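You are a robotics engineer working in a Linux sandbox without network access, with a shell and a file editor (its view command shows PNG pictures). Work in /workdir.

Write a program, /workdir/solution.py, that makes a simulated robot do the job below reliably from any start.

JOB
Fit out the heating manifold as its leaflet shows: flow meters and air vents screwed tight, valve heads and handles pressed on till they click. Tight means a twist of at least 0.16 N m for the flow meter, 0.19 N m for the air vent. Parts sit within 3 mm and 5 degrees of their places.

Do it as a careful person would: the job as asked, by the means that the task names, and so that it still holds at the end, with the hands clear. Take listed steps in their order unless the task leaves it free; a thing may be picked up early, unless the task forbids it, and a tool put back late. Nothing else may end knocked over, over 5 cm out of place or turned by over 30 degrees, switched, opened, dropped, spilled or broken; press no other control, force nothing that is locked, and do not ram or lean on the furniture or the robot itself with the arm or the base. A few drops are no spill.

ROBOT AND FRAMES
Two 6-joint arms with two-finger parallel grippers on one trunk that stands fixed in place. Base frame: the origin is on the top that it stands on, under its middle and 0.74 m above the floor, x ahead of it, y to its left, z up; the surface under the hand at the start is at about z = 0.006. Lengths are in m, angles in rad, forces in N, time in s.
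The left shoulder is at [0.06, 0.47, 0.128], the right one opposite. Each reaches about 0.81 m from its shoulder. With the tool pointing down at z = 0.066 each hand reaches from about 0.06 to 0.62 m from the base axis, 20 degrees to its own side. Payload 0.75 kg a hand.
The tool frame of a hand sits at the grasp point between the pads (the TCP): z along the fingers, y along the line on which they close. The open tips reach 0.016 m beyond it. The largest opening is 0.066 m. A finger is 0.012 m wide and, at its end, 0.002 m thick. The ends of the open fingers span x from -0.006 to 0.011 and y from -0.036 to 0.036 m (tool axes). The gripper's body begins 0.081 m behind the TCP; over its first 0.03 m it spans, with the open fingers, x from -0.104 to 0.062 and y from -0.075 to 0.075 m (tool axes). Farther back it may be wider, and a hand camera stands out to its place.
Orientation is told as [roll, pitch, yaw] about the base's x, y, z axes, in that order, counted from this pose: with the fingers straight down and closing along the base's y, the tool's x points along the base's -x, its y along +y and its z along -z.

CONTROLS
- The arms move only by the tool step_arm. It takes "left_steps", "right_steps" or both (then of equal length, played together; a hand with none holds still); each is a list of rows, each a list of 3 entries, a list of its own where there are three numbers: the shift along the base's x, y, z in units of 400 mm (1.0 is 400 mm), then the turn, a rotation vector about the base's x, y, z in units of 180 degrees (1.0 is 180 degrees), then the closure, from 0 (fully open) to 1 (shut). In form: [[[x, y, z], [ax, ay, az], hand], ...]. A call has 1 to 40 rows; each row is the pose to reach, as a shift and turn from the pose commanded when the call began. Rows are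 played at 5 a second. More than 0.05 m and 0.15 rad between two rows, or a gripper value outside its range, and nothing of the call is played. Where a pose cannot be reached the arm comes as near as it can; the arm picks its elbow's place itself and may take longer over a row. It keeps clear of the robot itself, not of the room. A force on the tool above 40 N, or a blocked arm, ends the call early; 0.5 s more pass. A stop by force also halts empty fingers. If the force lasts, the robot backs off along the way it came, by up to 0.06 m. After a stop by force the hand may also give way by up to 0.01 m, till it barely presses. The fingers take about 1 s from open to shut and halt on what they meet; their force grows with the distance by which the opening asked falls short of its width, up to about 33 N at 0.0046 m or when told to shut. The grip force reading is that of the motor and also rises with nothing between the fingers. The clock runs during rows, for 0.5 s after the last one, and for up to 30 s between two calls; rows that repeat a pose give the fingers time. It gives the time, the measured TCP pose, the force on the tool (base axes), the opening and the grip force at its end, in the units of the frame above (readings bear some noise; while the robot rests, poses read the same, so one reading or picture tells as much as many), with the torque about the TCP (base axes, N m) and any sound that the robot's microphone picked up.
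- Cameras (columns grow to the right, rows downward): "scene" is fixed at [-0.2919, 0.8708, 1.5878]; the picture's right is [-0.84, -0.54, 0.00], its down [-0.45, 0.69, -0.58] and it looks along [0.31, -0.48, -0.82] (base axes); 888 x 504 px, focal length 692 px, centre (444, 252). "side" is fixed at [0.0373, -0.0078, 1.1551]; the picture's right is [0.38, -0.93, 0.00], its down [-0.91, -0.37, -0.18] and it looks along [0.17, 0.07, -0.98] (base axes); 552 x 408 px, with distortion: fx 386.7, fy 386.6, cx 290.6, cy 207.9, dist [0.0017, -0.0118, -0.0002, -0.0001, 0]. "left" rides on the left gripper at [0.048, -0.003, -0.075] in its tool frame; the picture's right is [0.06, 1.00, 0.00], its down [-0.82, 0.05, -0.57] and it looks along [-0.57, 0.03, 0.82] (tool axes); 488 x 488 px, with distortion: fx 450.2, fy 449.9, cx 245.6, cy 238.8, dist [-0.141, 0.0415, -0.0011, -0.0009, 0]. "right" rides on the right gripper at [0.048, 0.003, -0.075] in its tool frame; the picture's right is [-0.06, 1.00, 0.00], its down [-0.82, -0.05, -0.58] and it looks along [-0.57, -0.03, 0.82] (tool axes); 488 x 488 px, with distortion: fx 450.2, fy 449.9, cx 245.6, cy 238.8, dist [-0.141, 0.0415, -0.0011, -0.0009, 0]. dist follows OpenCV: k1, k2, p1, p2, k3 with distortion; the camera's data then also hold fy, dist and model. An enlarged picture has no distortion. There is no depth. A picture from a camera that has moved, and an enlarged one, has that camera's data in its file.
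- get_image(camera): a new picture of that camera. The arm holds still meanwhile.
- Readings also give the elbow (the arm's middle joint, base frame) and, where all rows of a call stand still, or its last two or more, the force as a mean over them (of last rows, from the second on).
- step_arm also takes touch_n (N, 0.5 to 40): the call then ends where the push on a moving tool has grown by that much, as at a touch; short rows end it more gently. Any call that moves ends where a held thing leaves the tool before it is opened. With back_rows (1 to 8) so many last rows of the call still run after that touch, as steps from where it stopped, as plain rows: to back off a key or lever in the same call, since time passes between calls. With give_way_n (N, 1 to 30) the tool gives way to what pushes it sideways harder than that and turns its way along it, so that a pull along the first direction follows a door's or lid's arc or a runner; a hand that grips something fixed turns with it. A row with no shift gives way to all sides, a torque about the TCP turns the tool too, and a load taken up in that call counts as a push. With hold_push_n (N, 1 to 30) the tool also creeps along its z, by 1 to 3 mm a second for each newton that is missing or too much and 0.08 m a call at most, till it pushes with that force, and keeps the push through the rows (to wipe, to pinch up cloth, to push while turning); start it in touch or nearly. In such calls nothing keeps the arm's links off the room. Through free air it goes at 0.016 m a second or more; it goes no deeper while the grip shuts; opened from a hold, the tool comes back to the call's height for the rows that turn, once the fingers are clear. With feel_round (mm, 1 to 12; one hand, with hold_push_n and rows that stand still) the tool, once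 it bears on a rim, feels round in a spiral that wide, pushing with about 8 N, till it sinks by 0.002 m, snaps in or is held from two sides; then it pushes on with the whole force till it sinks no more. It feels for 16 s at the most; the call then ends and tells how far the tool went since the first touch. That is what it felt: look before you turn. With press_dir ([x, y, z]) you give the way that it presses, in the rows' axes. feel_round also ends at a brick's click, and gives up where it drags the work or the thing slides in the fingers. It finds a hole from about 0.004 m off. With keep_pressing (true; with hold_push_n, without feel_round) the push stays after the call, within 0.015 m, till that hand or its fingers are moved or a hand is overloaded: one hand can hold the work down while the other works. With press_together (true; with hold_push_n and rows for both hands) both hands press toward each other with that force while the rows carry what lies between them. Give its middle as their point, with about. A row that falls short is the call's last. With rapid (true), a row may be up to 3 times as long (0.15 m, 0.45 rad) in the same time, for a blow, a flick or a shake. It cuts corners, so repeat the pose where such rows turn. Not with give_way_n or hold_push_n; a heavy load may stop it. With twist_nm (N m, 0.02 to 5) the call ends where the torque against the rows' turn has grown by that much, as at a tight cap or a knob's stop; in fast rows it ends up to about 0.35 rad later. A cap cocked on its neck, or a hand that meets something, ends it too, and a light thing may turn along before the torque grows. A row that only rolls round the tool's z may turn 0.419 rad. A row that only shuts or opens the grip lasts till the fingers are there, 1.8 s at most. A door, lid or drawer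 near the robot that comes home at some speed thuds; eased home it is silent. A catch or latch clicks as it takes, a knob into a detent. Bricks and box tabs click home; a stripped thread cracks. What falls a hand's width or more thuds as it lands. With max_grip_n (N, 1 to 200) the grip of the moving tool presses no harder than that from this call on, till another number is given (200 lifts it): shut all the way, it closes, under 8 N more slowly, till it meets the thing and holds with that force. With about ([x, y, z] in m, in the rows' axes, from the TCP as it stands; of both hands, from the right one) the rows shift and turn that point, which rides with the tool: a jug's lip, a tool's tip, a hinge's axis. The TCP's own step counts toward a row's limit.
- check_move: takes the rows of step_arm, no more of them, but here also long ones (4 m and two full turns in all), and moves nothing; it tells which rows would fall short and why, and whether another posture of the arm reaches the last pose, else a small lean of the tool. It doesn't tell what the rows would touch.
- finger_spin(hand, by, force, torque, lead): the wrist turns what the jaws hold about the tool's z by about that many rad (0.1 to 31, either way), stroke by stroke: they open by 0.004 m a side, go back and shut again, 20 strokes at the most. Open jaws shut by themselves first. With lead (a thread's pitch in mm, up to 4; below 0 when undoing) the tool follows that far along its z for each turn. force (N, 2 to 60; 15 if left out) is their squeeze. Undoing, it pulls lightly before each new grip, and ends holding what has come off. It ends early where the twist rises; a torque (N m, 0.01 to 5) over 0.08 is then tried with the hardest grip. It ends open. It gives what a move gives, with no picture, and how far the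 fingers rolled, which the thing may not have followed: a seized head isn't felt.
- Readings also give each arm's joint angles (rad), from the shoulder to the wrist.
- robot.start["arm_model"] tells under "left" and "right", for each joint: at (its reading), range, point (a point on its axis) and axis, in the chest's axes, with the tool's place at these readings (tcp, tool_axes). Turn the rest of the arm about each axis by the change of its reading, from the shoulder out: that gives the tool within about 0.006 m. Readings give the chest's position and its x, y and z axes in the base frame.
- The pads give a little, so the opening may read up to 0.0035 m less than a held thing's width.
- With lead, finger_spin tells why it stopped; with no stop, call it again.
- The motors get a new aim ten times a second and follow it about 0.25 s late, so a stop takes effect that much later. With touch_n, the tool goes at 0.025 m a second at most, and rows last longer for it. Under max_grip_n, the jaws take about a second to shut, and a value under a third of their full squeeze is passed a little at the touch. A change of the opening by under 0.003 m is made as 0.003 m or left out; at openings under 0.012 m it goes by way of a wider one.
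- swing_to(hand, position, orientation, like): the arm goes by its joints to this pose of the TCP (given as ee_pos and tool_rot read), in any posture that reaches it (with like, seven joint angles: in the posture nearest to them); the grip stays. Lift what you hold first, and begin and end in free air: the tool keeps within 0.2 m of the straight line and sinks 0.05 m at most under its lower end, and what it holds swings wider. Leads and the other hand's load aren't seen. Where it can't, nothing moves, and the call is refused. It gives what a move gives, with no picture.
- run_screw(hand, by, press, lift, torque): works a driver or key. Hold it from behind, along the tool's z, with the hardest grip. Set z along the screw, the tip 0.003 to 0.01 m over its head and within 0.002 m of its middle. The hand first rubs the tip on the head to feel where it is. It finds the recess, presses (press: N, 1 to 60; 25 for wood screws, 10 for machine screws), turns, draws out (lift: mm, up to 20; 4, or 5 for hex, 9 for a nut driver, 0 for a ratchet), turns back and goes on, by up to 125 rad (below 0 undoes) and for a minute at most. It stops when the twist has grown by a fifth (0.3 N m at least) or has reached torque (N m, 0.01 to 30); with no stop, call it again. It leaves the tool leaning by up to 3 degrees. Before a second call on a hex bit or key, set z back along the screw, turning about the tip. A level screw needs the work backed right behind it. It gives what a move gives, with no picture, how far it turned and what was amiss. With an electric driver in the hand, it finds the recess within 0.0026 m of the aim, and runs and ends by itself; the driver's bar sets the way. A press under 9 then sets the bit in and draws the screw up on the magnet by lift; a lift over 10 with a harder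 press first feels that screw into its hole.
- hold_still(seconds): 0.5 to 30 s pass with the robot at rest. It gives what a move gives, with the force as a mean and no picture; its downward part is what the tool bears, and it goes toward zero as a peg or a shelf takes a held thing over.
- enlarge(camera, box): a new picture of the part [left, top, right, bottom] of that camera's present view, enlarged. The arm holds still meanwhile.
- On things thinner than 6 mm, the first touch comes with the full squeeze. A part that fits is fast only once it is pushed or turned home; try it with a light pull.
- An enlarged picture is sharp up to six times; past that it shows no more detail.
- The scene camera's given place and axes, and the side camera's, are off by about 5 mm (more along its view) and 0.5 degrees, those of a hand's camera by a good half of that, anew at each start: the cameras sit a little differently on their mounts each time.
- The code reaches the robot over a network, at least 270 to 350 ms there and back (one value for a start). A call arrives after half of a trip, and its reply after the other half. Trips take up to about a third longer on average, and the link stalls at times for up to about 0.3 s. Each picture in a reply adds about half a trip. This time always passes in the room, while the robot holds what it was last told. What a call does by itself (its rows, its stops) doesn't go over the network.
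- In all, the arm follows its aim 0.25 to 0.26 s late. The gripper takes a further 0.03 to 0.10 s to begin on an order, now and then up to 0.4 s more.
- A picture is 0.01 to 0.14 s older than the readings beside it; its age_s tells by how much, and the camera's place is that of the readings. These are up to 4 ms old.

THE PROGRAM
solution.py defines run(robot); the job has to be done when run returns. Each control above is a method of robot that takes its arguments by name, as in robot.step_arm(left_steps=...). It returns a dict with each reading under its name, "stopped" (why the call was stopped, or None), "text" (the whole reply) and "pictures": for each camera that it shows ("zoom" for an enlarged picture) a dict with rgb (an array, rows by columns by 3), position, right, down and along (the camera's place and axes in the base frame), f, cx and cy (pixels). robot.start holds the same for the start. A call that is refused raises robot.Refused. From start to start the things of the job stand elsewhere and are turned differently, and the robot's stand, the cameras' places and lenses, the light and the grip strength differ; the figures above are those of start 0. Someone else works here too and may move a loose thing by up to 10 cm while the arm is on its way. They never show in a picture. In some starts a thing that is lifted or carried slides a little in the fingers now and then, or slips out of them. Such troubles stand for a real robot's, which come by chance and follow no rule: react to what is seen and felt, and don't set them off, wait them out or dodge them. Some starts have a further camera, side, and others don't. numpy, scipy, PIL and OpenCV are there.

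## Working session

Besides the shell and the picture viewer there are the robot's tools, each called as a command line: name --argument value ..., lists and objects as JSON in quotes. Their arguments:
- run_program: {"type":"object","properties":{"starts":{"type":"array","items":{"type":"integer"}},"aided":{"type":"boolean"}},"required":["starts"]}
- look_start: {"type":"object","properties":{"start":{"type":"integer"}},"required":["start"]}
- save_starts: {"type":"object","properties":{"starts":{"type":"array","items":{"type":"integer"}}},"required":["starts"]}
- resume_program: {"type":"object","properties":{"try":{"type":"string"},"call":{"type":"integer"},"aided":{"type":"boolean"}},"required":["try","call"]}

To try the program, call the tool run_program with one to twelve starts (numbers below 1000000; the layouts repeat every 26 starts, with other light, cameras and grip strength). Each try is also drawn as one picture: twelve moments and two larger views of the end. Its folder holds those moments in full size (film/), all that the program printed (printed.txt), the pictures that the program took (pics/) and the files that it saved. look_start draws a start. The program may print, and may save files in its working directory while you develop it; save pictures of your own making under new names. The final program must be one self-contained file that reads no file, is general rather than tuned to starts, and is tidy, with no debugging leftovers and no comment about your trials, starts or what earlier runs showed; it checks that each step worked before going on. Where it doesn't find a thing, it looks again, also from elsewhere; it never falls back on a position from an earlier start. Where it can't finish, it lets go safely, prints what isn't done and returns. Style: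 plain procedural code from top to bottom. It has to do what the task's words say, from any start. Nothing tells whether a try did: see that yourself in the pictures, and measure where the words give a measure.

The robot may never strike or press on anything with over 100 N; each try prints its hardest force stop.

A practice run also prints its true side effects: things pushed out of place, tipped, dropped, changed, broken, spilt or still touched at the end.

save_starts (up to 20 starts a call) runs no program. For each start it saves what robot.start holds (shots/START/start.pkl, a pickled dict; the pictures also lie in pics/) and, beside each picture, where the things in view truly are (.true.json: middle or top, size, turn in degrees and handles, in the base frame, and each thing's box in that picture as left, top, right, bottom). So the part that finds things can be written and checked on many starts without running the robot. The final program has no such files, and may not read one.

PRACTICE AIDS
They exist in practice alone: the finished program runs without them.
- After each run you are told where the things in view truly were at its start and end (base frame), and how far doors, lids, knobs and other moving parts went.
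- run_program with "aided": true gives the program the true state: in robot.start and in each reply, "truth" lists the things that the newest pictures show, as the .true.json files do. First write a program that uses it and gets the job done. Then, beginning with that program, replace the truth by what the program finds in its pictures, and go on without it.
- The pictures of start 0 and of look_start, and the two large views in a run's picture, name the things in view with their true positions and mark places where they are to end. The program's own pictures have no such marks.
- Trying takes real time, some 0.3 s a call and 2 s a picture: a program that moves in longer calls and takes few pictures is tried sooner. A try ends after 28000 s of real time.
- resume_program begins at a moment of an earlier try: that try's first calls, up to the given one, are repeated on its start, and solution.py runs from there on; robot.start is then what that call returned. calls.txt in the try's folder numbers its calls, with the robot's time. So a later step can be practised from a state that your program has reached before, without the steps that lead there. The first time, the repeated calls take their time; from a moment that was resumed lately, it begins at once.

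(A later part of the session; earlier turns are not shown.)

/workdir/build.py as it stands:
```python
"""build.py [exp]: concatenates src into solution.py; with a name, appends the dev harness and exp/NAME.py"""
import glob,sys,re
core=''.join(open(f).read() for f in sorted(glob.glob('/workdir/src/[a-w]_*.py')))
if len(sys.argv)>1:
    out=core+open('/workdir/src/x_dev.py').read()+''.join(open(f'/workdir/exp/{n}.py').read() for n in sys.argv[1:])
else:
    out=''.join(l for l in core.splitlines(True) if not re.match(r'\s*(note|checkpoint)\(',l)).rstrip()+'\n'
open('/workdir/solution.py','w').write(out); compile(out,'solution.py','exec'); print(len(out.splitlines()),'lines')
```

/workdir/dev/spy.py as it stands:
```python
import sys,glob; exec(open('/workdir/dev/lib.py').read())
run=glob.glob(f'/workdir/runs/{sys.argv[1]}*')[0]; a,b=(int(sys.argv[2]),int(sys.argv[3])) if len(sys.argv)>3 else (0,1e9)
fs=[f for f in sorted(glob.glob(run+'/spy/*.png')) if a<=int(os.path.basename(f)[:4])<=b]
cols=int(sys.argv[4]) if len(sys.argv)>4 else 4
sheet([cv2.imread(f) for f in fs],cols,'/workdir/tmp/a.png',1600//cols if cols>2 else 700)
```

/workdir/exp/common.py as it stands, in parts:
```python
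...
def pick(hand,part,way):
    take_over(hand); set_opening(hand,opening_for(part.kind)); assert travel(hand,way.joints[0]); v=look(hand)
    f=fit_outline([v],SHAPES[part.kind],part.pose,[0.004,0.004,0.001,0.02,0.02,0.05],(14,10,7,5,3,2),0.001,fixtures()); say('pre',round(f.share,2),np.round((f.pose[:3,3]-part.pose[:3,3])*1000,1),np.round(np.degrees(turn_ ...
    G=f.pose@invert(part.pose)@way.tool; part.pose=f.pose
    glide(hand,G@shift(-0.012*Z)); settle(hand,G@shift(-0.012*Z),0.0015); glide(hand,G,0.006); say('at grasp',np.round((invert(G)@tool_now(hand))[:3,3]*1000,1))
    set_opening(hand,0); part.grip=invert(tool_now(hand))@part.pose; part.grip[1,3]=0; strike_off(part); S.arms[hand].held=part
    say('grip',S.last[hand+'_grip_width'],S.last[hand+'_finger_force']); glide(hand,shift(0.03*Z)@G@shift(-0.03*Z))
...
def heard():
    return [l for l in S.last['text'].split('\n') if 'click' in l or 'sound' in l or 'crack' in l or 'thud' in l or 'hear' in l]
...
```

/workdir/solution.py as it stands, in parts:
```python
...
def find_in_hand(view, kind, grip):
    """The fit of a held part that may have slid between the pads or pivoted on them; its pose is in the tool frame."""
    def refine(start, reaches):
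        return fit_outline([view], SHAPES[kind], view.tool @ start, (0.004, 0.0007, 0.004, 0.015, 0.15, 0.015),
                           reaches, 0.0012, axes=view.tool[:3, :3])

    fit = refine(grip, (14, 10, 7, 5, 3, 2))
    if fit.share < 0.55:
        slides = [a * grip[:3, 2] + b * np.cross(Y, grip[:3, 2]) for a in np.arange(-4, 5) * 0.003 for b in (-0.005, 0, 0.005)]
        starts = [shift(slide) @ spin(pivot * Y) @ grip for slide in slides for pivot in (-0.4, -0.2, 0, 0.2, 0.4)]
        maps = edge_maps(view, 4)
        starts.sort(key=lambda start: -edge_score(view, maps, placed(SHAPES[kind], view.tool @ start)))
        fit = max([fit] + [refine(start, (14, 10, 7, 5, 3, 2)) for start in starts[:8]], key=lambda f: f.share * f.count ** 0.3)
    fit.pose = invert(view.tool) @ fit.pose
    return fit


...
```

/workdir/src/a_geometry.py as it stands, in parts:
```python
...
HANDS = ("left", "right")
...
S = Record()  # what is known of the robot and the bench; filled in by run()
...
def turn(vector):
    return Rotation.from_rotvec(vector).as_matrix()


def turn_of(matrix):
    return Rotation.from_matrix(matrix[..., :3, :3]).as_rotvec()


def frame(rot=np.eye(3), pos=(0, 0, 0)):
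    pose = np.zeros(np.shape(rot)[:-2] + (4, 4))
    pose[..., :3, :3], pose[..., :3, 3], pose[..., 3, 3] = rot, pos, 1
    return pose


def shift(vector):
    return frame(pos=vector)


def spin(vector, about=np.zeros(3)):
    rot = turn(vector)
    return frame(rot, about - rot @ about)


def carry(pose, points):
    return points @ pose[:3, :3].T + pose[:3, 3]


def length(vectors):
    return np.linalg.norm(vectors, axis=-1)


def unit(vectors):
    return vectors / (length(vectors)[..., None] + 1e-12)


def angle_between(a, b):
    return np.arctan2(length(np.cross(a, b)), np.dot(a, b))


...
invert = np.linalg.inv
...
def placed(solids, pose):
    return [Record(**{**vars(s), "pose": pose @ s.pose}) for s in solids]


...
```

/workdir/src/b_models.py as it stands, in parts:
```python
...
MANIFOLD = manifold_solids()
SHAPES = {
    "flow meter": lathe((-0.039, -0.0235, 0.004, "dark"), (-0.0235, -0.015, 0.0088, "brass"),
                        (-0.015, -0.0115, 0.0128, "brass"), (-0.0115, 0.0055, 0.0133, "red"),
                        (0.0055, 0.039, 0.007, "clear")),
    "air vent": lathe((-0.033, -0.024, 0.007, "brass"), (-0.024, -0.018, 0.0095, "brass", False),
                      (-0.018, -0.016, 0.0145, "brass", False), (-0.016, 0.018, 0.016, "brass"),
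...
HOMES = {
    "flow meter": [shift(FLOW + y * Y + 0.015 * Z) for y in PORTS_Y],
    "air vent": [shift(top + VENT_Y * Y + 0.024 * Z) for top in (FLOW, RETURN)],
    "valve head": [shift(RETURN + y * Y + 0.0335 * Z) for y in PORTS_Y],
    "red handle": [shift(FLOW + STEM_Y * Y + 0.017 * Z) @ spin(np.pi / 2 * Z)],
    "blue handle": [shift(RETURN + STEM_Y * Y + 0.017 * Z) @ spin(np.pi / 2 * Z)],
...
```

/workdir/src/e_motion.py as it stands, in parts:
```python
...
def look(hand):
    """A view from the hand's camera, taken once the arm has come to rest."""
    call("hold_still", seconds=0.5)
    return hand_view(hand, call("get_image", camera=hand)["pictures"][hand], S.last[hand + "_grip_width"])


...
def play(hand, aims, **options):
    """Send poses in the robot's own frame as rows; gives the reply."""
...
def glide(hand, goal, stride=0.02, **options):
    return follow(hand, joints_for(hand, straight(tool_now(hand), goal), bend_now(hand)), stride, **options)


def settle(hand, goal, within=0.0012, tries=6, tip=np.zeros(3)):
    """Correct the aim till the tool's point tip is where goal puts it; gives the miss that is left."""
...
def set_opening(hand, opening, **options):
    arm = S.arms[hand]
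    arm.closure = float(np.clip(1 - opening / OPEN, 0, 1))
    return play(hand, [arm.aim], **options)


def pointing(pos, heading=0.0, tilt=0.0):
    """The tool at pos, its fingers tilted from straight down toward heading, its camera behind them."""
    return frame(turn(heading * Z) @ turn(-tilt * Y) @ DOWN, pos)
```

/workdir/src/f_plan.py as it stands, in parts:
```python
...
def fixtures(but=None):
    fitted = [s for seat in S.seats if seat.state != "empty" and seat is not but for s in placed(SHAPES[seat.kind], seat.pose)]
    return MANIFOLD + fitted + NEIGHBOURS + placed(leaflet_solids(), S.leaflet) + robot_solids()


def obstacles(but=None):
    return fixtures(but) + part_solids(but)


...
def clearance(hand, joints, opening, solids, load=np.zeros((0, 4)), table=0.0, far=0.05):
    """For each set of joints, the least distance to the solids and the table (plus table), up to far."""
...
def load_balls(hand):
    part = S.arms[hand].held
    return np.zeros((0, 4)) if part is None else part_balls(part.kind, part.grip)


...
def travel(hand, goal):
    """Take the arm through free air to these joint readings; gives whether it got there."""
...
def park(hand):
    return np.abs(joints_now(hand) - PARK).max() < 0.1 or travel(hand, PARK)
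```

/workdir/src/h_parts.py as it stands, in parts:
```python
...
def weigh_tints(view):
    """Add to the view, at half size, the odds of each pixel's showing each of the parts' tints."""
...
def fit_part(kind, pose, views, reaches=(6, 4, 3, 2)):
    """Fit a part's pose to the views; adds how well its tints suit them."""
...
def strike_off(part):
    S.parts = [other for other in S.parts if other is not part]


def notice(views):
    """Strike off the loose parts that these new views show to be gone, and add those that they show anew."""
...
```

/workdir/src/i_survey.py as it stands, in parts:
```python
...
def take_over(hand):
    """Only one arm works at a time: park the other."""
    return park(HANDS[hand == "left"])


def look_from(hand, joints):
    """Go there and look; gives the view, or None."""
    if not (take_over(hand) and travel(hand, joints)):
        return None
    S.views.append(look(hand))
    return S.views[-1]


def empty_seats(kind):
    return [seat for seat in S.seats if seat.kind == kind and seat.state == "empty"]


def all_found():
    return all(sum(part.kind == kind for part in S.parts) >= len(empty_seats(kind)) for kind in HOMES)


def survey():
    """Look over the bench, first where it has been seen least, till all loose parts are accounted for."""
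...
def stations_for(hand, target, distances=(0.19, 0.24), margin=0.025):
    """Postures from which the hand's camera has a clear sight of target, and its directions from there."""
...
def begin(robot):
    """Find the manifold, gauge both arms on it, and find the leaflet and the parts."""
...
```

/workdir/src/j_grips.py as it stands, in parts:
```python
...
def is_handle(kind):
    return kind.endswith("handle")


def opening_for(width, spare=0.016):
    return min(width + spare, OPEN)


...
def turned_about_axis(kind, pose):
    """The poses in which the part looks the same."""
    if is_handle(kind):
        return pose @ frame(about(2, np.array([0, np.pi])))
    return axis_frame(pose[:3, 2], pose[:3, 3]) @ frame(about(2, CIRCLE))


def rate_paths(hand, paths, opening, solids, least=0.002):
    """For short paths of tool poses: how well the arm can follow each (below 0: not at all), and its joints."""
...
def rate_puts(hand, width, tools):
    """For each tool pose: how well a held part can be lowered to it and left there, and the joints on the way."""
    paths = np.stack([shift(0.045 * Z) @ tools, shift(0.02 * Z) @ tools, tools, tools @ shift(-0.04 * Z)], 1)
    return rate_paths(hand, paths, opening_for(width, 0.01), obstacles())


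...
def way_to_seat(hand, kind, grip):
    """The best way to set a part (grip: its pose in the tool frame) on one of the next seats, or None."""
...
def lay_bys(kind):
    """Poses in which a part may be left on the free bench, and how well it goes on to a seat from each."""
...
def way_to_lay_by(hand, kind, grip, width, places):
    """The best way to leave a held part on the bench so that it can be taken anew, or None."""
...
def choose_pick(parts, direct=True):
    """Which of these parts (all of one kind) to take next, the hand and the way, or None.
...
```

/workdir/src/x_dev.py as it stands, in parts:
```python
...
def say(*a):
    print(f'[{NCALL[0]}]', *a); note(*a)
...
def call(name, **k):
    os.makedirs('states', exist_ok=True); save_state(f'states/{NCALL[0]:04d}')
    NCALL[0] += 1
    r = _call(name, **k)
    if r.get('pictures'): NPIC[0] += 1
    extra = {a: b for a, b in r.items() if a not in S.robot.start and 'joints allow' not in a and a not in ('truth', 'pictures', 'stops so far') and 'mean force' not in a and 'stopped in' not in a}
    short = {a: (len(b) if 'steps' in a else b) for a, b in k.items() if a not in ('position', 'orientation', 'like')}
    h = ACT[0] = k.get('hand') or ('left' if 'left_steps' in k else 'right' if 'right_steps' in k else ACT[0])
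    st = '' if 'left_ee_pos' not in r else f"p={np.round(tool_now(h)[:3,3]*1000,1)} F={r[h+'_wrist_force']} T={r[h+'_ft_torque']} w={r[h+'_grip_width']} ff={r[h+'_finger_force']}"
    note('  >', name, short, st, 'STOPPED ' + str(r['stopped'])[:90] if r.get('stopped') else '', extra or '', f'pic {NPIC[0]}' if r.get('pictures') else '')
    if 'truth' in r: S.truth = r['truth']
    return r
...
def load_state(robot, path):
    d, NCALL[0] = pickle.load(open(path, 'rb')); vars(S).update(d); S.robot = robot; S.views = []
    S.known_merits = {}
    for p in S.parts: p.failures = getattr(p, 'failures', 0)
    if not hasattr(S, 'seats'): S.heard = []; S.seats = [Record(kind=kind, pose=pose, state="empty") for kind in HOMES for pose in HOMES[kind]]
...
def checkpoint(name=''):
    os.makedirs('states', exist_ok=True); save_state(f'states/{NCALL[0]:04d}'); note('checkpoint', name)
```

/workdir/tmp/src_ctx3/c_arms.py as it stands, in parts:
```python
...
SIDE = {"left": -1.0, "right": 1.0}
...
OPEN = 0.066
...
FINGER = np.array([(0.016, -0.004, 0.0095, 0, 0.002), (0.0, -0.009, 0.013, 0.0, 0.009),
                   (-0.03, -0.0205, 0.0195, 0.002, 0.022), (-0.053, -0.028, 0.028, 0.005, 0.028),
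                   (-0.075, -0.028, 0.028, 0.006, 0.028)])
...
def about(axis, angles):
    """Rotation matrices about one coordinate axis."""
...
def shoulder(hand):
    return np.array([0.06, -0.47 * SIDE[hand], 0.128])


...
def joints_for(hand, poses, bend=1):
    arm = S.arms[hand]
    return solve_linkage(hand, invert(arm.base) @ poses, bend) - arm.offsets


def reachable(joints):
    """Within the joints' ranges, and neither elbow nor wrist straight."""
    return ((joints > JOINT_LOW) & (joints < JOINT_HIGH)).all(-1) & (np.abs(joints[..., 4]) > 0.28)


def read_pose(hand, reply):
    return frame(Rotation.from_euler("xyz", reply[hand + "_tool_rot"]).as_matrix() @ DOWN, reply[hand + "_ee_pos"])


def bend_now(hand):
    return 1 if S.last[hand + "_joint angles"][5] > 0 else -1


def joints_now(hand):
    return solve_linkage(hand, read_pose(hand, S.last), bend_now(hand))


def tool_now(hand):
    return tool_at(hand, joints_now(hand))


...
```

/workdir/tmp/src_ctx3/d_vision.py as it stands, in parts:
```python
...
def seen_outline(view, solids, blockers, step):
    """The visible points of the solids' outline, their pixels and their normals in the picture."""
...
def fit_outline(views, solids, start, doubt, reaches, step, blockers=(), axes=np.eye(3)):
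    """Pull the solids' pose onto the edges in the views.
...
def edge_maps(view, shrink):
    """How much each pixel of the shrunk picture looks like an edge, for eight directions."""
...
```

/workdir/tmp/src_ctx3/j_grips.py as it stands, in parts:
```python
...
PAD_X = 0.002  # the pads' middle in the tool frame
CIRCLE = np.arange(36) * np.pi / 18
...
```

```bash
cd /workdir && cat > src/k_hold.py <<'E'
# ---------------------------------------------------------------- taking and carrying parts

CLOSE_REACHES = (14, 10, 7, 5, 3, 2)


def edge_score(view, maps, solids):
    _, pixels, normals = seen_outline(view, solids, [], 0.003)
    bins = np.round(np.arctan2(normals[:, 1], normals[:, 0]) / np.pi * 8).astype(int) % 8
    u, v = np.minimum(pixels / 4, np.array(maps.shape[:0:-1]) - 1).astype(int).T
    return maps[bins, v, u].sum()


def find_in_hand(view, kind, grip):
    """The fit of a held part that may have slid between the pads or pivoted on them; its pose is in the tool frame."""
    def refine(start):
        return fit_outline([view], SHAPES[kind], view.tool @ start, (0.004, 0.0007, 0.004, 0.015, 0.15, 0.015),
                           CLOSE_REACHES, 0.0012, axes=view.tool[:3, :3])

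    fit = refine(grip)
    if fit.share < 0.6:
        slides, maps = np.arange(-3, 4) * 0.0035, edge_maps(view, 4)
        starts = [shift((x, 0, z)) @ spin(pivot * Y) @ grip for x, z, pivot in product(slides, slides, (-0.4, -0.2, 0, 0.2, 0.4))]
        starts.sort(key=lambda start: -edge_score(view, maps, placed(SHAPES[kind], view.tool @ start)))
        other = max(map(refine, starts[:8]), key=lambda other: other.share * other.count ** 0.3)
        fit = other if other.share * other.count ** 0.3 > 1.1 * fit.share * fit.count ** 0.3 else fit
    fit.pose = invert(view.tool) @ fit.pose
    return fit


def grip_width(hand):
    return S.last[hand + "_grip_width"]


def still_held(hand):
    """Whether the fingers hold something; if they have lost their part, it is looked for."""
    if grip_width(hand) > 0.004:
        return True
    note('lost', S.heard[-1:])
    S.arms[hand].held, S.last_seen = None, tool_now(hand)[:3, 3]
    return False


def look_in_hand(hand):
    """See how the part sits in the fingers; gives whether it was made out."""
    part, view = S.arms[hand].held, look(hand)
    if not still_held(hand):
        return False
    fit = find_in_hand(view, part.kind, part.grip)
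    note('in hand', round(fit.share, 2), fit.count, 'd', np.round((fit.pose - part.grip)[:3, 3] * 1000, 1), np.round(np.degrees(np.cross(part.grip[:3, 2], fit.pose[:3, 2])), 1), 'at', np.round((view.tool @ fit.pose)[:3, 3] * 1000, 1), np.round(np.degrees((view.tool @ fit.pose)[:2, 2]), 1))
    note(*keep(view, placed(SHAPES[part.kind], view.tool @ fit.pose), 'held'))
    if fit.share > 0.3:
        part.grip = fit.pose
    return fit.share > 0.3


def check_place(view, part):
    """Fit the part anew in a close view; gives whether it and its neighbours still lie as they were thought to."""
    weigh_tints(view)
    fit, old, others = fit_part(part.kind, part.pose, [view], CLOSE_REACHES), part.pose, list(S.parts)
    note('close', round(fit.share, 2), fit.count, round(fit.odds, 2), round(fit.area, 1), np.round((fit.pose - old)[:3, 3] * 1000, 1), np.round(np.degrees(turn_of(fit.pose @ invert(old))), 1))
    note(*keep(view, placed(SHAPES[part.kind], fit.pose), 'close'))
    if fit.share > 0.35 and (fit.odds > 0.3 or fit.area < 2):
        part.pose = fit.pose
    else:
        strike_off(part)
    S.views, S.last_seen = [view], old[:3, 3]
    notice([view])
    same = {id(p) for p in others} == {id(p) for p in S.parts}
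    return same and length((part.pose - old)[:3, 3]) < 0.008 and length(turn_of(part.pose @ invert(old))) < 0.15


def lift_out(hand):
    """Lift the part that has just been gripped, the way that leaves it and the fingers the most room."""
    tool, best = tool_now(hand), []
    for back, x, y in product((0, 0.6, 3), (0, -0.3, 0.3), (0, -0.3, 0.3)):
        way = unit(np.array([x, y, 1]) - back * tool[:3, 2])
        joints = joints_for(hand, np.array([shift(far * way) @ tool for far in (0.012, 0.025, 0.04, 0.06)]), bend_now(hand))
        if reachable(joints).all():
            gaps = clearance(hand, joints, grip_width(hand), obstacles(), load_balls(hand), far=0.008)
            best.append((gaps.min() + gaps.mean() + 0.002 * way[2], way))
    way = max(best, key=lambda option: option[0])[1] if best else -tool[:3, 2]
    glide(hand, shift(0.06 * way) @ tool, 0.008)


def pick_up(hand, part, way):
    """Take the part; gives whether it is in the hand."""
    arm, old = S.arms[hand], part.pose
    part.failures += 1
    set_opening(hand, way.opening)
    if not (take_over(hand) and travel(hand, way.joints[0]) and check_place(look(hand), part)):
        return False
    goal = part.pose @ invert(old) @ way.tool
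    near = goal @ shift(-0.012 * Z)
    glide(hand, near, 0.01, touch_n=10)
    settle(hand, near, 0.0012, 4)
    glide(hand, goal, 0.004, touch_n=8)
    miss = (invert(goal) @ tool_now(hand))[:3, 3]
    note('at grasp', np.round(miss * 1000, 1))
    if miss[2] > -0.006:
        set_opening(hand, 0, max_grip_n=200)
    if miss[2] <= -0.006 or grip_width(hand) < 0.004:
        set_opening(hand, way.opening)
        glide(hand, goal @ shift(-0.055 * Z))
        return False
    part.grip, part.width = invert(tool_now(hand)) @ part.pose, way.width
    part.grip[1, 3] = (invert(goal) @ part.pose)[1, 3]
    strike_off(part)
    arm.held, S.views = part, []
    lift_out(hand)
    return still_held(hand)


def let_go(hand):
    """Open the fingers and back them away from the part."""
    set_opening(hand, opening_for(grip_width(hand), 0.012))
    S.arms[hand].held = None
    glide(hand, tool_now(hand) @ shift(-0.04 * Z), 0.01)


def lay_by(hand):
    """Leave the held part on the free bench; gives whether the hand is rid of it."""
    part = S.arms[hand].held
    way = way_to_lay_by(hand, part.kind, part.grip, part.width, lay_bys(part.kind))
    if not (way and travel(hand, way.joints[0])):
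        return not still_held(hand)
    note('lay by', np.round(way.pose[:3, 3] * 1000), np.round(way.pose[:3, 2], 2), round(way.merit, 2))
    look_in_hand(hand)
    if still_held(hand):
        twins = turned_about_axis(part.kind, part.grip)
        goal = min(way.pose @ invert(twins), key=lambda tool: length(turn_of(tool @ invert(way.tool))))
        goal = goal if length(turn_of(goal @ invert(way.tool))) < 0.25 else way.tool
        glide(hand, shift(0.012 * Z) @ goal, 0.008, touch_n=5)
        if not S.last["stopped"]:
            settle(hand, shift(0.008 * Z) @ goal, 0.002, 2)
            glide(hand, shift(-0.003 * Z) @ goal, 0.003, touch_n=3)
        pose = tool_now(hand) @ invert(goal) @ way.pose
        note('laid', np.round((pose - way.pose)[:3, 3] * 1000, 1))
        part.pose = frame(about(2, turn_of(pose @ invert(way.pose))[2]) @ way.pose[:3, :3], (*pose[:2, 3], way.pose[2, 3]))
        part.failures = 0
        S.parts.append(part)
        let_go(hand)
    return True


E
cat > src/l_fasten.py <<'E'
# ---------------------------------------------------------------- fitting parts

# How far above its perch a part is clear of its seat, and how far above it when it stands on the seat's rim.
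CLEAR = {"flow meter": 0.018, "air vent": 0.003, "valve head": 0.0145, "red handle": 0.0113, "blue handle": 0.0113}
RIM = {"flow meter": 0.0025, "air vent": 0.003, "valve head": 0.0103, "red handle": 0.0113, "blue handle": 0.0113}
# For screwed parts: the twist to reach (N m), the height of the fingertips above the part's middle, the width there.
THREADS = {"flow meter": (0.16, -0.003, 0.0266), "air vent": (0.19, 0.008, 0.034)}
TOP = {"valve head": 0.0275, "red handle": 0.004, "blue handle": 0.004}


def perch_of(seat):
    return shift(PERCH[seat.kind] * Z) @ seat.pose


def upright_tool(hand, seat):
    """The tool pose, turned as little as may be, that puts the held part on the seat's perch."""
    part = S.arms[hand].held
    pose = tool_now(hand) @ part.grip
    if is_handle(part.kind):
        rot = max(turned_about_axis(part.kind, seat.pose)[:, :3, :3], key=lambda rot: rot[:, 0] @ pose[:3, 0])
    else:
        rot = turn(unit(np.cross(pose[:3, 2], Z)) * angle_between(pose[:3, 2], Z)) @ pose[:3, :3]
    return frame(rot, perch_of(seat)[:3, 3]) @ invert(part.grip)


def off_perch(hand, seat):
    return (tool_now(hand) @ S.arms[hand].held.grip - perch_of(seat))[:3, 3]


def feel_in(hand):
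    """Feel round under a light push till the held part sinks in."""
    play(hand, [S.arms[hand].aim] * 3, hold_push_n=5, feel_round=4, press_dir=(S.manifold[:3, :3] @ -Z).tolist())


def set_on_seat(hand, way):
    """Set the held part on its seat and let go of it; gives whether that worked."""
    part, seat = S.arms[hand].held, way.seat
    clear, rim, sounds = CLEAR[part.kind], RIM[part.kind], len(S.heard)
    if not (travel(hand, way.joints[0]) and look_in_hand(hand)):
        return False
    for _ in range(3):
        if rate_puts(hand, part.width, upright_tool(hand, seat)[None])[0][0] < 0:
            note('no longer fits')
            return False
        glide(hand, shift((clear + 0.009) * Z) @ upright_tool(hand, seat), 0.008)
        if not look_in_hand(hand):
            return False
        goal, foot = upright_tool(hand, seat), carry(part.grip, -0.02 * Z)
        settle(hand, shift((clear + 0.005) * Z) @ goal, 0.001, 5, foot)
        if clear > rim + 0.005:
            glide(hand, shift((rim + 0.005) * Z) @ goal, 0.004, touch_n=4)
            settle(hand, shift((rim + 0.005) * Z) @ goal, 0.001, 5, foot)
        note('above', np.round(off_perch(hand, seat) * 1000, 1))
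        checkpoint('above seat')
        glide(hand, shift(-0.005 * Z) @ goal, 0.002, touch_n=4)
        note('touch', np.round(off_perch(hand, seat) * 1000, 1))
        if off_perch(hand, seat)[2] > min(0.4 * rim, 0.002):
            feel_in(hand)
            note('felt', np.round(off_perch(hand, seat) * 1000, 1))
        seen = look_in_hand(hand)
        if not still_held(hand):
            return False
        off = off_perch(hand, seat)
        note('rests', np.round(off * 1000, 1), seen)
        if seen and length(off[:2]) < 0.003 and off[2] < max(0.6 * rim, 0.002):
            seat.state = "fast" if part.kind in TOP and "snap" in S.heard[sounds:] else "loose"
            let_go(hand)
            return True
        glide(hand, shift((clear + 0.015) * Z) @ tool_now(hand), 0.005)
    return False


def way_from_above(seat, tips, opening, headings):
    """The hand, tool pose and postures for working on a seat from straight above, leaning only for want of reach."""
    ways = []
    for hand, lean in product(HANDS, (0, 0.04, 0.08, 0.13)):
        side = np.cross(Z, unit((carry(S.arms[hand].base, shoulder(hand)) - tips) * [1, 1, 0]))
        tools = np.array([spin(lean * side, tips) @ pointing(tips + FINGER[0, 0] * Z, heading) for heading in headings])
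        hovers = shift(0.04 * Z) @ spin(0.15 * (lean > 0) * side, tips) @ tools
        merits, postures = rate_paths(hand, np.stack([hovers, tools], 1), opening, obstacles(seat), 0.0005)
        ways += [Record(merit=merit - 5 * lean, hand=hand, tool=tool, joints=joints)
                 for merit, tool, joints in zip(merits, tools, postures) if merit > 0]
    return ways


def seen_on_seat(view, seat):
    """The pose in which the view shows the seat's part standing on it, or None."""
    fits = [fit_outline([view], SHAPES[seat.kind], shift(rise * Z) @ seat.pose, [0.003] * 3 + [0.05] * 3, CLOSE_REACHES, 0.0015,
                        fixtures(seat)[len(MANIFOLD):]) for rise in (0, 0.006)]
    fit = max(fits, key=lambda fit: fit.share)
    note('on seat', round(fit.share, 2), fit.count, np.round((fit.pose - seat.pose)[:3, 3] * 1000, 1), np.round(np.degrees(turn_of(fit.pose @ invert(seat.pose))), 1))
    note(*keep(view, placed(SHAPES[seat.kind], fit.pose), 'seat'))
    return fit.pose if fit.share > 0.35 else None


def come_from_above(seat, way, opening):
    """Bring the hand over the seat and see that its part stands there; gives whether all that worked."""
    set_opening(way.hand, opening)
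    if not (take_over(way.hand) and travel(way.hand, way.joints[0])):
        return False
    if seen_on_seat(look(way.hand), seat) is None:
        seat.state, S.last_seen = "empty", seat.pose[:3, 3]
    return seat.state != "empty"


def roll(hand, by):
    """Turn the tool about its own z, clockwise as seen from behind; gives the twist against that."""
    aim, count = S.arms[hand].aim, int(abs(by) / 0.4) + 1
    reply = play(hand, [aim @ spin(angle * Z) for angle in np.linspace(0, by, count + 1)[1:]])
    return -read_pose(hand, reply)[:3, 2] @ reply[hand + "_ft_torque"]


def room_to_roll(hand):
    return 2.6 - SIDE[hand] * joints_now(hand)[5]


def screw_tight(seat):
    """Run the part down its thread with a light grip, then tighten it with a firm one."""
    needed, height, width = THREADS[seat.kind]
    opening, tips = width + 0.007, seat.pose[:3, 3] + (height + 0.002) * Z
    ways = way_from_above(seat, tips, opening, CIRCLE)
    way = max(ways, key=lambda way: way.merit - 0.03 * SIDE[way.hand] * way.joints[1, 5], default=None)
    if not (way and come_from_above(seat, way, opening + 0.008)):
        return
    hand = way.hand
    note('screw', hand, round(way.merit, 2), np.round(way.joints[1], 2))
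    glide(hand, shift(0.012 * Z) @ way.tool, 0.008)
    settle(hand, shift(0.012 * Z) @ way.tool, 0.0015, 3)
    glide(hand, way.tool, 0.004)
    settle(hand, way.tool, 0.001, 4)
    checkpoint('to screw')
    turned, twist, free, firm = 0.0, 0.0, None, False
    while turned < 32 and seat.state != "fast":
        set_opening(hand, opening)
        roll(hand, room_to_roll(hand) - 5.2)
        set_opening(hand, 0, max_grip_n=200 if firm else 14)
        if abs(grip_width(hand) - width) > 0.006:
            break
        while room_to_roll(hand) > 0.3 and seat.state != "fast":
            step = min(np.clip((1.8 * needed - twist) / 0.7, 0.1, 0.4) if firm else 2.6 if turned else 0.8, room_to_roll(hand))
            reading = roll(hand, step)
            free = min(reading, 0.1) if free is None else free
            turned, twist = turned + step, reading - free
            note('twist', round(turned, 1), round(reading, 3), round(twist, 3), firm, np.round(tool_now(hand)[:3, 3] * 1000, 1), grip_width(hand))
            if twist > 1.6 * needed:
                seat.state = "fast"
            elif not firm and (twist > 0.07 or turned > 15):
                firm = True
                set_opening(hand, 0, max_grip_n=200)
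    checkpoint('screwed')
    set_opening(hand, opening + 0.004, max_grip_n=200)
    glide(hand, tool_now(hand) @ shift(-0.02 * Z), 0.006)


def press_home(seat):
    """Press the part down with the fingertips, harder and harder, till it clicks."""
    tips = seat.pose[:3, 3] + TOP[seat.kind] * Z
    way = max(way_from_above(seat, tips, 0.01, CIRCLE[::18] if is_handle(seat.kind) else CIRCLE), key=lambda way: way.merit, default=None)
    if not (way and come_from_above(seat, way, 0.03)):
        return
    hand, sounds, goal = way.hand, len(S.heard), way.tool @ shift(-PAD_X * X)
    set_opening(hand, 0.008)
    glide(hand, shift(0.016 * Z) @ goal, 0.008)
    settle(hand, shift(0.016 * Z) @ goal, 0.001, 4, FINGER[0, 0] * Z)
    glide(hand, shift(-0.005 * Z) @ goal, 0.003, touch_n=3)
    for force in (12, 20, 28, 35):
        play(hand, [S.arms[hand].aim] * (8 + force // 2), hold_push_n=force)
        note('pressed', force, np.round((tool_now(hand) - goal)[:3, 3] * 1000, 1), S.heard[sounds:])
        if "snap" in S.heard[sounds:]:
            seat.state = "fast"
            break
    glide(hand, shift(0.03 * Z) @ goal, 0.008)


E
cat > src/m_run.py <<'E'
# ---------------------------------------------------------------- the job

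def find_missing():
    """Look for parts that are not accounted for: first near where one was last seen, then everywhere."""
    if all_found():
        return
    S.views, target = [], np.append(S.last_seen[:2], 0.02)
    options = [(hand, *option) for hand in HANDS for option in zip(*stations_for(hand, target, (0.26, 0.32)))]
    taken = []
    while options and len(taken) < 3 and not all_found():
        hand, joints, direction, _ = max(options, key=lambda o: o[3] + o[2][2] - 0.1 * np.abs(o[1] - joints_now(o[0])).max()
                                         - sum(o[2] @ other for other in taken))
        taken.append(direction)
        set_opening(hand, OPEN)
        view = look_from(hand, joints)
        if view:
            notice([view])
    survey()


def move_part(parts, direct):
    """Take one of these parts and set it on a seat, or lay it by for a better grip; gives whether there was a way."""
    choice = choose_pick(parts, direct)
    if choice:
        part, hand, way = choice
        if pick_up(hand, part, way):
            sure = look_in_hand(hand) and abs(grip_width(hand) + 0.002 - SITES[part.kind][0][0]) < 0.003
            put = way_to_seat(hand, part.kind, part.grip) if direct and sure else None
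            if put and put.merit > 0.7:
                note('to seat', np.round(put.seat.pose[:2, 3], 3), round(put.merit, 2), np.round(put.joints[2], 2))
                set_on_seat(hand, put)
            if S.arms[hand].held and still_held(hand):
                lay_by(hand)
    return bool(choice)


def fit_all(kind):
    """Put parts of this kind on all of their seats and make each fast."""
    seats = [seat for seat in S.seats if seat.kind == kind]
    for _ in range(6 + 5 * len(seats)):
        checkpoint('next')
        loose = [seat for seat in seats if seat.state == "loose"]
        if loose:
            (screw_tight if kind in THREADS else press_home)(loose[0])
            note('SEAT', kind, loose[0].state)
        elif empty_seats(kind):
            find_missing()
            parts = [part for part in S.parts if part.kind == kind]
            if not (parts and move_part(parts, True)):
                return


def run(robot):
    begin(robot)
    for kind in HOMES:
        fit_all(kind)
    for hand in HANDS:
        park(hand)
    for seat in S.seats:
        if seat.state != "fast":
            print(f"Not done: a {seat.kind} is {'missing' if seat.state == 'empty' else 'loose'}.")


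E
cat >> src/x_dev.py <<'E'
def keep(view, solids, tag=''):
    im = view.rgb[..., ::-1].copy()
    for u in seen_outline(view, solids, [], 0.0012)[1]: im[int(u[1] + .5), int(u[0] + .5)] = (0, 255, 0)
    e = view.free & ~(cv2.erode(view.free.astype('u1'), np.ones((3, 3))) > 0); im[e] = (255, 0, 255)
    cv2.putText(im, f'{NCALL[0]} {tag}', (4, 22), 0, 0.8, (0, 255, 255), 2); os.makedirs('spy', exist_ok=True); cv2.imwrite(f'spy/{NCALL[0]:04d}_h.jpg', im)
    return ()
_note = note
def note(*a):
    if a: _note(*a)
E
sed -i "s#spy/\*.png#spy/*g#" dev/spy.py
cat > exp/e4.py <<'E'
def run(robot):
    load_state(robot,'/workdir/runs/020_start26/states/0104.pkl'); S.manifold[:3, 3] = np.mean([invert(S.arms[hand].base)[:3, 3] for hand in HANDS], 0); S.last_seen=np.zeros(3)
    for kind in ('air vent','red handle'):
        fit_all(kind); say(kind,[s.state for s in S.seats if s.kind==kind])
E
python3 build.py e4
```

```text
1776 lines
```

resume_program --try "020_start26" --call 104

```text
start 26: the program ran to its end; ended at 1452 s after 603 calls; force stops 0; side effects: none; picture: runs/030_start26/film.png
truly, at the start (base frame, m): flow meter middle [0.469, -0.252, 0.013], turned 133.0 degrees; flow meter middle [0.395, -0.192, 0.013], turned -109.0 degrees; flow meter middle [0.238, -0.144, 0.013], turned -133.0 degrees; flow meter middle [0.108, -0.102, 0.013], turned 80.0 degrees; air vent middle [0.285, -0.368, 0.017], turned -30.0 degrees; air vent middle [0.435, -0.311, 0.016], turned -176.0 degrees; valve head middle [0.471, 0.096, 0.02], turned -96.0 degrees; valve head middle [0.342, 0.226, 0.02], turned 71.0 degrees; valve head middle [0.219, 0.135, 0.02], turned 137.0 degrees; valve head middle [0.51, 0.347, 0.02], turned -115.0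 degrees; valve handle middle [0.129, 0.156, 0.008], turned 93.0 degrees; valve handle middle [0.248, 0.021, 0.008], turned 103.0 degrees; manifold leaflet middle [0.614, 0.005, 0.133], turned -90.0 degrees
truly, at the end (base frame, m): flow meter middle [0.469, -0.252, 0.013], turned 133.0 degrees; flow meter middle [0.395, -0.192, 0.013], turned -109.0 degrees; flow meter middle [0.238, -0.144, 0.013], turned -133.0 degrees; flow meter middle [0.108, -0.102, 0.013], turned 80.0 degrees; air vent middle [0.39, -0.14, 0.132], turned 114.0 degrees; air vent middle [0.3, -0.14, 0.098], turned 126.0 degrees; valve head middle [0.471, 0.096, 0.02], turned -96.0 degrees; valve head middle [0.342, 0.226, 0.02], turned 71.0 degrees; valve head middle [0.219, 0.135, 0.02], turned 137.0 degrees; valve head middle [0.51, 0.347, 0.02], turned -115.0 degrees; valve handle middle [0.192, 0.22, 0.013], turned -90.0 degrees; valve handle middle [0.248, 0.021, 0.008], turned 103.0 degrees; cable grommet middle [0.21, -0.58, 0.023], turned -90.0 degrees; consumer unit cover middle [0.355, -0.53, 0.013], turned -90.0 degrees; cable grommet middle [0.21, -0.64, 0.023], turned -90.0 degrees; cable grommet middle [0.21, -0.7, 0.023], turned -90.0 degrees
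[386] air vent ['fast', 'fast']
[707] red handle ['empty']
```

```bash
cd /workdir; grep -v '  > ' runs/030_start26/log.txt | grep -v checkpoint | cut -c1-170 | sed -n 1,135p; grep heard runs/030_start26/log.txt | cut -c1-250
```

```text
[104] choose air vent [ -60. -359.   17.] [-0.54 -0.84  0.02] right 0.032 [1.44  0.    0.002 0.002] pick 1.96 seat 1.71 total 3.67 18
[109] close 0.54 263 2.02 18.0 [-0.9 -1.5 -0.1] [-1.1  0.8 -5.6]
[113] at grasp [ 1.8  0.7 -0.9]
[117] in hand 0.54 297 d [-6.6 -0.8  5.1] [-0.  -0.9  0.2] at [ -66.7 -365.    71.6] [-35.5 -44.9]
[117] to seat [ 0.045 -0.135] 1.72 [ 0.87  0.15  2.42  0.15 -0.85 -0.05]
[120] in hand 0.48 293 d [ 4.1  0.2 -4.2] [-0.   5.7 -0.1] at [  40.5 -138.2  179.6] [4.6 3.8]
[123] in hand 0.52 294 d [-0.   0.2 -0. ] [-0.  -0.1  0.1] at [  44.1 -134.   148.6] [ 0.5 -0.1]
[127] above [-0.6 -0.8  8.2]
[129] touch [2.  0.4 0.2]
[131] in hand 0.42 295 d [-0.2 -0.1  0.5] [-0.   1.5  0.3] at [  48.  -134.7  140.2] [0.8 0.4]
[131] rests [3.  0.3 2.2] True
[135] in hand 0.49 292 d [-0.  -0.1  0.3] [-0.   0.3  0.1] at [  45.8 -133.4  152.4] [0.1 0.1]
[139] above [ 0.3 -0.7  7.3]
[141] touch [ 0.6 -0.   6.6]
[143] felt [ 5.   2.3 -0.1]
[145] in hand 0.39 279 d [-1.1 -0.  -1.7] [ 0.1 -4.9  0.1] at [  48.6 -133.7  138.9] [-5.3 -4.8]
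[145] rests [3.6 1.3 0.9] True
[149] in hand 0.52 274 d [ 1.1 -0.3 -3.3] [-0.2 11.6  0.4] at [  44.6 -138.6  148.6] [9.4 7. ]
[153] above [-0.2 -0.1  8. ]
[155] touch [-0.7 -1.8  2.6]
[157] felt [ 2.  -0.6 -0.6]
[159] in hand 0.41 286 d [-6.7  0.1  6. ] [ 0.  -1.1 -0.2] at [  50.9 -132.5  144.8] [-2.4 -2.2]
[159] rests [5.9 2.5 6.8] True
[161] lay by [-185. -180.   16.] [0.87 0.5  0.  ] 6.11
[163] in hand 0.46 290 d [-0.8  0.1  1.1] [ 0.  -2.2 -0.1] at [-182.4 -178.7   61.6] [49.6 28.6]
[167] laid [-0.   1.3 -4.4]
[169] choose air vent [-185. -179.   16.] [0.87 0.5  0.  ] right 0.032 [0.916 1.    0.003 0.004] pick 1.93 seat 1.97 total 3.9 14
[173] close 0.25 215 1.24 17.4 [-2.7  0.8 -0.1] [ 0.2 -0.3  1. ]
[173] found air vent [-202. -186.   16.] [0.86 0.51 0.03] 1.49 0.31 16
[173] choose air vent [-202. -186.   16.] [0.86 0.51 0.03] right 0.032 [0.916 1.    0.004 0.006] pick 1.9 seat 1.97 total 3.87 14
[177] close 0.26 215 1.62 17.2 [1.  0.8 0. ] [ 0.2 -0.3 -0.1]
[177] found air vent [-193. -181.   16.] [0.86 0.51 0.01] 1.9 0.5 18
[177] choose air vent [-193. -181.   16.] [0.86 0.51 0.01] right 0.032 [0.916 1.    0.003 0.004] pick 1.93 seat 1.97 total 3.9 17
[181] close 0.67 219 2.03 17.3 [-2.1 -1.2 -0.2] [ 0.9 -1.5 -0.4]
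[185] at grasp [-1.4  0.1 -2.7]
[189] in hand 0.6 240 d [ 0.1 -0.5 -0.9] [ 0.2 -0.5  0.3] at [-197.3 -181.1   75.7] [49.5 28.8]
[189] to seat [-0.045 -0.135] 1.97 [ 1.23  0.69  1.2  -0.64  1.97 -0.68]
[192] in hand 0.61 249 d [-3.9 -0.1  3.9] [-0.2 -0.9 -0.3] at [ -44.  -135.8  142.5] [ 0.9 -1.1]
[192] no longer fits
[193] lay by [-220.   20.   16.] [ 1. -0.  0.] 6.13
[195] in hand 0.68 246 d [ 1.   0.  -2.1] [-0.1  1.7 -0.1] at [-219.6   20.4   63.9] [57.2  0.2]
[199] laid [0.3 1.7 1. ]
[201] choose air vent [-220.   22.   16.] [1. 0. 0.] left 0.032 [0.916 1.    0.003 0.004] pick 1.92 seat 1.98 total 3.89 12
[206] close 0.57 221 1.98 16.0 [-0.4 -1.7 -0.2] [-0.  -2.  -0.1]
[212] at grasp [-1.3  3.1 -3.7]
[216] in hand 0.64 245 d [-0.2  0.1  0.6] [-0.1  0.2 -0.2] at [-222.2   16.9   71.6] [57.3 -0. ]
[216] to seat [ 0.045 -0.135] 1.98 [ 1.2   0.73  1.   -0.67  0.65 -2.3 ]
[219] in hand 0.59 256 d [-2.6 -0.1  4.6] [-0.  -0.1 -0. ] at [  44.8 -135.8  178.2] [0.6 0.2]
[222] in hand 0.62 255 d [ 0.1  0.  -0.3] [-0.  -0.1 -0. ] at [  44.9 -133.7  150.1] [ 0.7 -0. ]
[225] above [-0.  -0.3  6.2]
[227] touch [-0.5 -1.4  0. ]
[229] in hand 0.59 255 d [-0.1  0.   0.1] [-0.  -0.1 -0. ] at [  44.4 -136.5  137.9] [-0.5  0.2]
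[229] rests [-0.6 -1.5 -0.1] True
[236] on seat 0.66 289 [-0.2  0.5  3.7] [0.2 0.8 0. ]
[236] screw right 2.0 [ 0.8   0.39  1.26 -0.04  1.49 -2.65]
[245] twist 0.8 0.08 0.0 False [  45.2 -135.7  158.6] 0.0316
[246] twist 3.4 0.058 -0.023 False [  44.7 -135.6  158.2] 0.0316
[247] twist 5.2 0.092 0.011 False [  44.9 -135.3  157.9] 0.0316
[251] twist 7.8 0.064 -0.016 False [  46.  -134.3  158.1] 0.0316
[252] twist 10.4 0.141 0.061 False [  44.8 -136.8  157.3] 0.0316
[256] twist 13.0 0.087 0.006 False [  45.  -135.5  158.8] 0.0331
[257] twist 15.6 0.063 -0.018 False [  44.9 -135.7  158.5] 0.0331
[262] twist 16.0 0.046 -0.034 True [  44.1 -135.3  159.5] 0.0328
[263] twist 16.4 0.087 0.007 True [  44.1 -135.2  159.2] 0.0328
[264] twist 16.8 0.077 -0.004 True [  44.3 -134.9  159.2] 0.0328
[265] twist 17.2 0.041 -0.039 True [  44.8 -134.6  159.2] 0.0328
[266] twist 17.6 0.096 0.015 True [  45.1 -134.7  159.2] 0.0328
[267] twist 18.0 0.081 0.0 True [  45.4 -134.8  159.1] 0.0328
[268] twist 18.4 0.066 -0.015 True [  45.7 -135.   159. ] 0.0328
[269] twist 18.8 0.132 0.052 True [  45.7 -135.2  158.9] 0.0328
[270] twist 19.2 0.414 0.333 True [  45.4 -135.5  158.8] 0.0328
[272] SEAT air vent fast
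[272] pinch air vent [  89. -307.   15.] right 2.74 [  95. -306.   41.] [-0.17  0.98  0.    0.    0.   -1.  ] 0.043 0.056
[276] close 0.55 250 2.59 18.9 [-0.3 -0.5 -1.3] [-0.5 -0.1 -1.7]
[279] at grasp [-0.9  0.1  0.1]
[283] in hand 0.49 356 d [-0.1  0.6  1. ] [ 1.8 -0.2  2.3] at [ 104.5 -304.5   63.8] [ 11.1 -56.1]
[284] lay by [-185. -180.   16.] [ 0.87 -0.5   0.  ] 6.11
[286] in hand 0.46 354 d [ 0.1 -0.2 -0.4] [ 0.  -0.   0.8] at [-182.6 -179.7   60.9] [ 49.2 -29.4]
[290] laid [0.9 1.  1. ]
[292] choose air vent [-184. -179.   16.] [ 0.87 -0.5   0.  ] right 0.032 [0.916 1.    0.003 0.004] pick 1.91 seat 1.97 total 3.89 15
[296] close 0.57 217 2.01 17.1 [-1.7  1.3 -0.7] [-1.2 -2.1  0.3]
[299] at grasp [-0.3 -0.3 -0.9]
[303] in hand 0.53 241 d [-0.4 -0.7 -0.5] [ 0.1 -0.4  0.1] at [-187.1 -179.    75.2] [ 50. -28.]
[303] to seat [-0.045 -0.135] 1.97 [ 1.22  0.68  1.21 -0.64  1.96 -0.67]
[306] in hand 0.63 241 d [0.3 0.  0.3] [-0.  -1.7 -0. ] at [ -45.8 -135.3  147.8] [ 0.7 -1.9]
[306] no longer fits
[307] lay by [-220.   20.   16.] [ 0.87 -0.5   0.  ] 6.11
[309] in hand 0.59 241 d [ 0.1  0.  -0.1] [0.  0.1 0. ] at [-221.9   20.    61.1] [ 49.7 -28.5]
[313] laid [ 1.  -1.3  1. ]
[315] choose air vent [-219.   19.   16.] [ 0.87 -0.5   0.  ] right 0.032 [0.785 1.    0.003 0.004] pick 1.91 seat 1.98 total 3.89 19
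[319] close 0.65 218 2.11 16.3 [-0.8  0.5 -0.1] [-1.2 -2.1  0.5]
[325] at grasp [ 0.4 -1.7 -2.4]
[329] in hand 0.54 240 d [-0.1 -0.5 -0.8] [-0.2 -0.7 -0.2] at [-218.3   20.2   69.9] [ 50.3 -27.4]
[329] to seat [-0.045 -0.135] 1.98 [ 1.21  0.61  1.27 -0.57  1.87 -0.67]
[332] in hand 0.6 241 d [-0.6 -0.   0.8] [-0.  -0.1 -0. ] at [ -44.8 -134.4  153.2] [ 0.  -1.3]
[335] in hand 0.55 241 d [ 0.  -0.1 -0. ] [-0.2  0.1 -0.2] at [ -44.8 -133.4  117.2] [ 0.2 -0.5]
[339] above [-0.4  0.1  6.7]
[341] touch [ 1.7 -0.5 -0.9]
[343] in hand 0.54 241 d [ 0.   0.1 -0.1] [-0.1 -0.1 -0.1] at [ -43.3 -135.5  103.2] [-0.2 -0.3]
[343] rests [ 1.7 -0.5 -0.8] True
[349] on seat 0.63 285 [-0.3  0.5  3.1] [-0.1  0.6  0. ]
[349] screw right 2.0 [ 0.96  0.22  1.64 -0.04  1.29 -2.66]
[360] twist 0.8 0.073 0.0 False [ -46.  -134.6  125.7] 0.0316
[361] twist 3.4 0.069 -0.004 False [ -44.2 -134.7  124.9] 0.0316
[362] twist 5.2 0.077 0.005 False [ -45.3 -135.9  124.6] 0.0316
[366] twist 7.8 0.065 -0.007 False [ -45.1 -135.   124.1] 0.032
[367] twist 10.4 0.079 0.006 False [ -45.1 -134.5  123.6] 0.032
[371] twist 13.0 0.072 -0.0 False [ -45.2 -135.1  122.9] 0.0316
[372] twist 15.6 0.05 -0.023 False [ -45.2 -134.6  122.3] 0.0316
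[377] twist 16.0 0.057 -0.016 True [ -45.1 -134.8  122.5] 0.0312
[378] twist 16.4 0.035 -0.037 True [ -45.  -134.8  122.4] 0.0312
[379] twist 16.8 0.068 -0.005 True [ -45.1 -134.8  122.3] 0.0312
[380] twist 17.2 0.092 0.019 True [ -45.1 -134.9  122.1] 0.0312
[381] twist 17.6 0.069 -0.004 True [ -45. -135.  122.] 0.0312
[382] twist 18.0 0.116 0.043 True [ -45.  -135.   121.9] 0.0312
[383] twist 18.4 0.144 0.071 True [ -45.  -135.   121.8] 0.0312
[384] twist 18.8 0.381 0.309 True [ -45.  -135.   121.7] 0.0312
[386] SEAT air vent fast
[386] air vent ['fast', 'fast']
[386] pinch red handle [-216.  161.    7.] left 2.9 [-212.  161.   21.] [ 0.    1.    0.   -0.12  0.   -0.99] 0.057 0.064
[391] close 0.66 186 2.72 10.6 [ 0.   0.3 -0.2] [ 0.1  0.8 -0.4]
[391] gone valve head [ -3. 232.  19.] -1.65 8
[395] found valve head [ -3. 232.  20.] [-0.33 -0.94 -0.01] 1.47 0.66 22
[395] pinch red handle [-216.  161.    7.] left 3.12 [-210.  161.   20.] [ 0.17  0.98  0.   -0.12  0.02 -0.99] 0.057 0.064
[399] close 0.68 185 2.66 10.6 [-0.1  0.  -0.3] [-0.6  0.7 -0.3]
[399] gone valve head [ -3. 232.  20.] -0.77 9
[427] gone valve head [126. 101.  19.] -1.36 8
[427] found valve head [  4. 246.  20.] [ 0.43  0.9  -0.01] 1.9 0.43 13
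[443] found valve head [126. 101.  19.] [0.09 1.   0.02] 1.92 0.8 15
[443] pinch red handle [-216.  161.    7.] left 3.37 [-216.  160.   21.] [ 0.17 -0.98 -0.   -0.12 -0.02 -0.99] 0.057 0.064
[447] close 0.68 188 2.58 11.5 [-0.9 -0.2 -0.4] [0.5 0.2 0.7]
[450] at grasp [-0.1  0.5  0.1]
[454] in hand 0.53 295 d [-0.2 -0.   0.1] [-0.1  1.2  0.1] at [-219.1  163.2   63.7] [57.2  3. ]
[455] lay by [-115.  320.    8.] [0.87 0.5  0.  ] 4.61
[457] in hand 0.57 296 d [-1.5  0.1  1.9] [0.  0.4 0.6] at [-115.2  313.3   55.3] [49.9 28.1]
```

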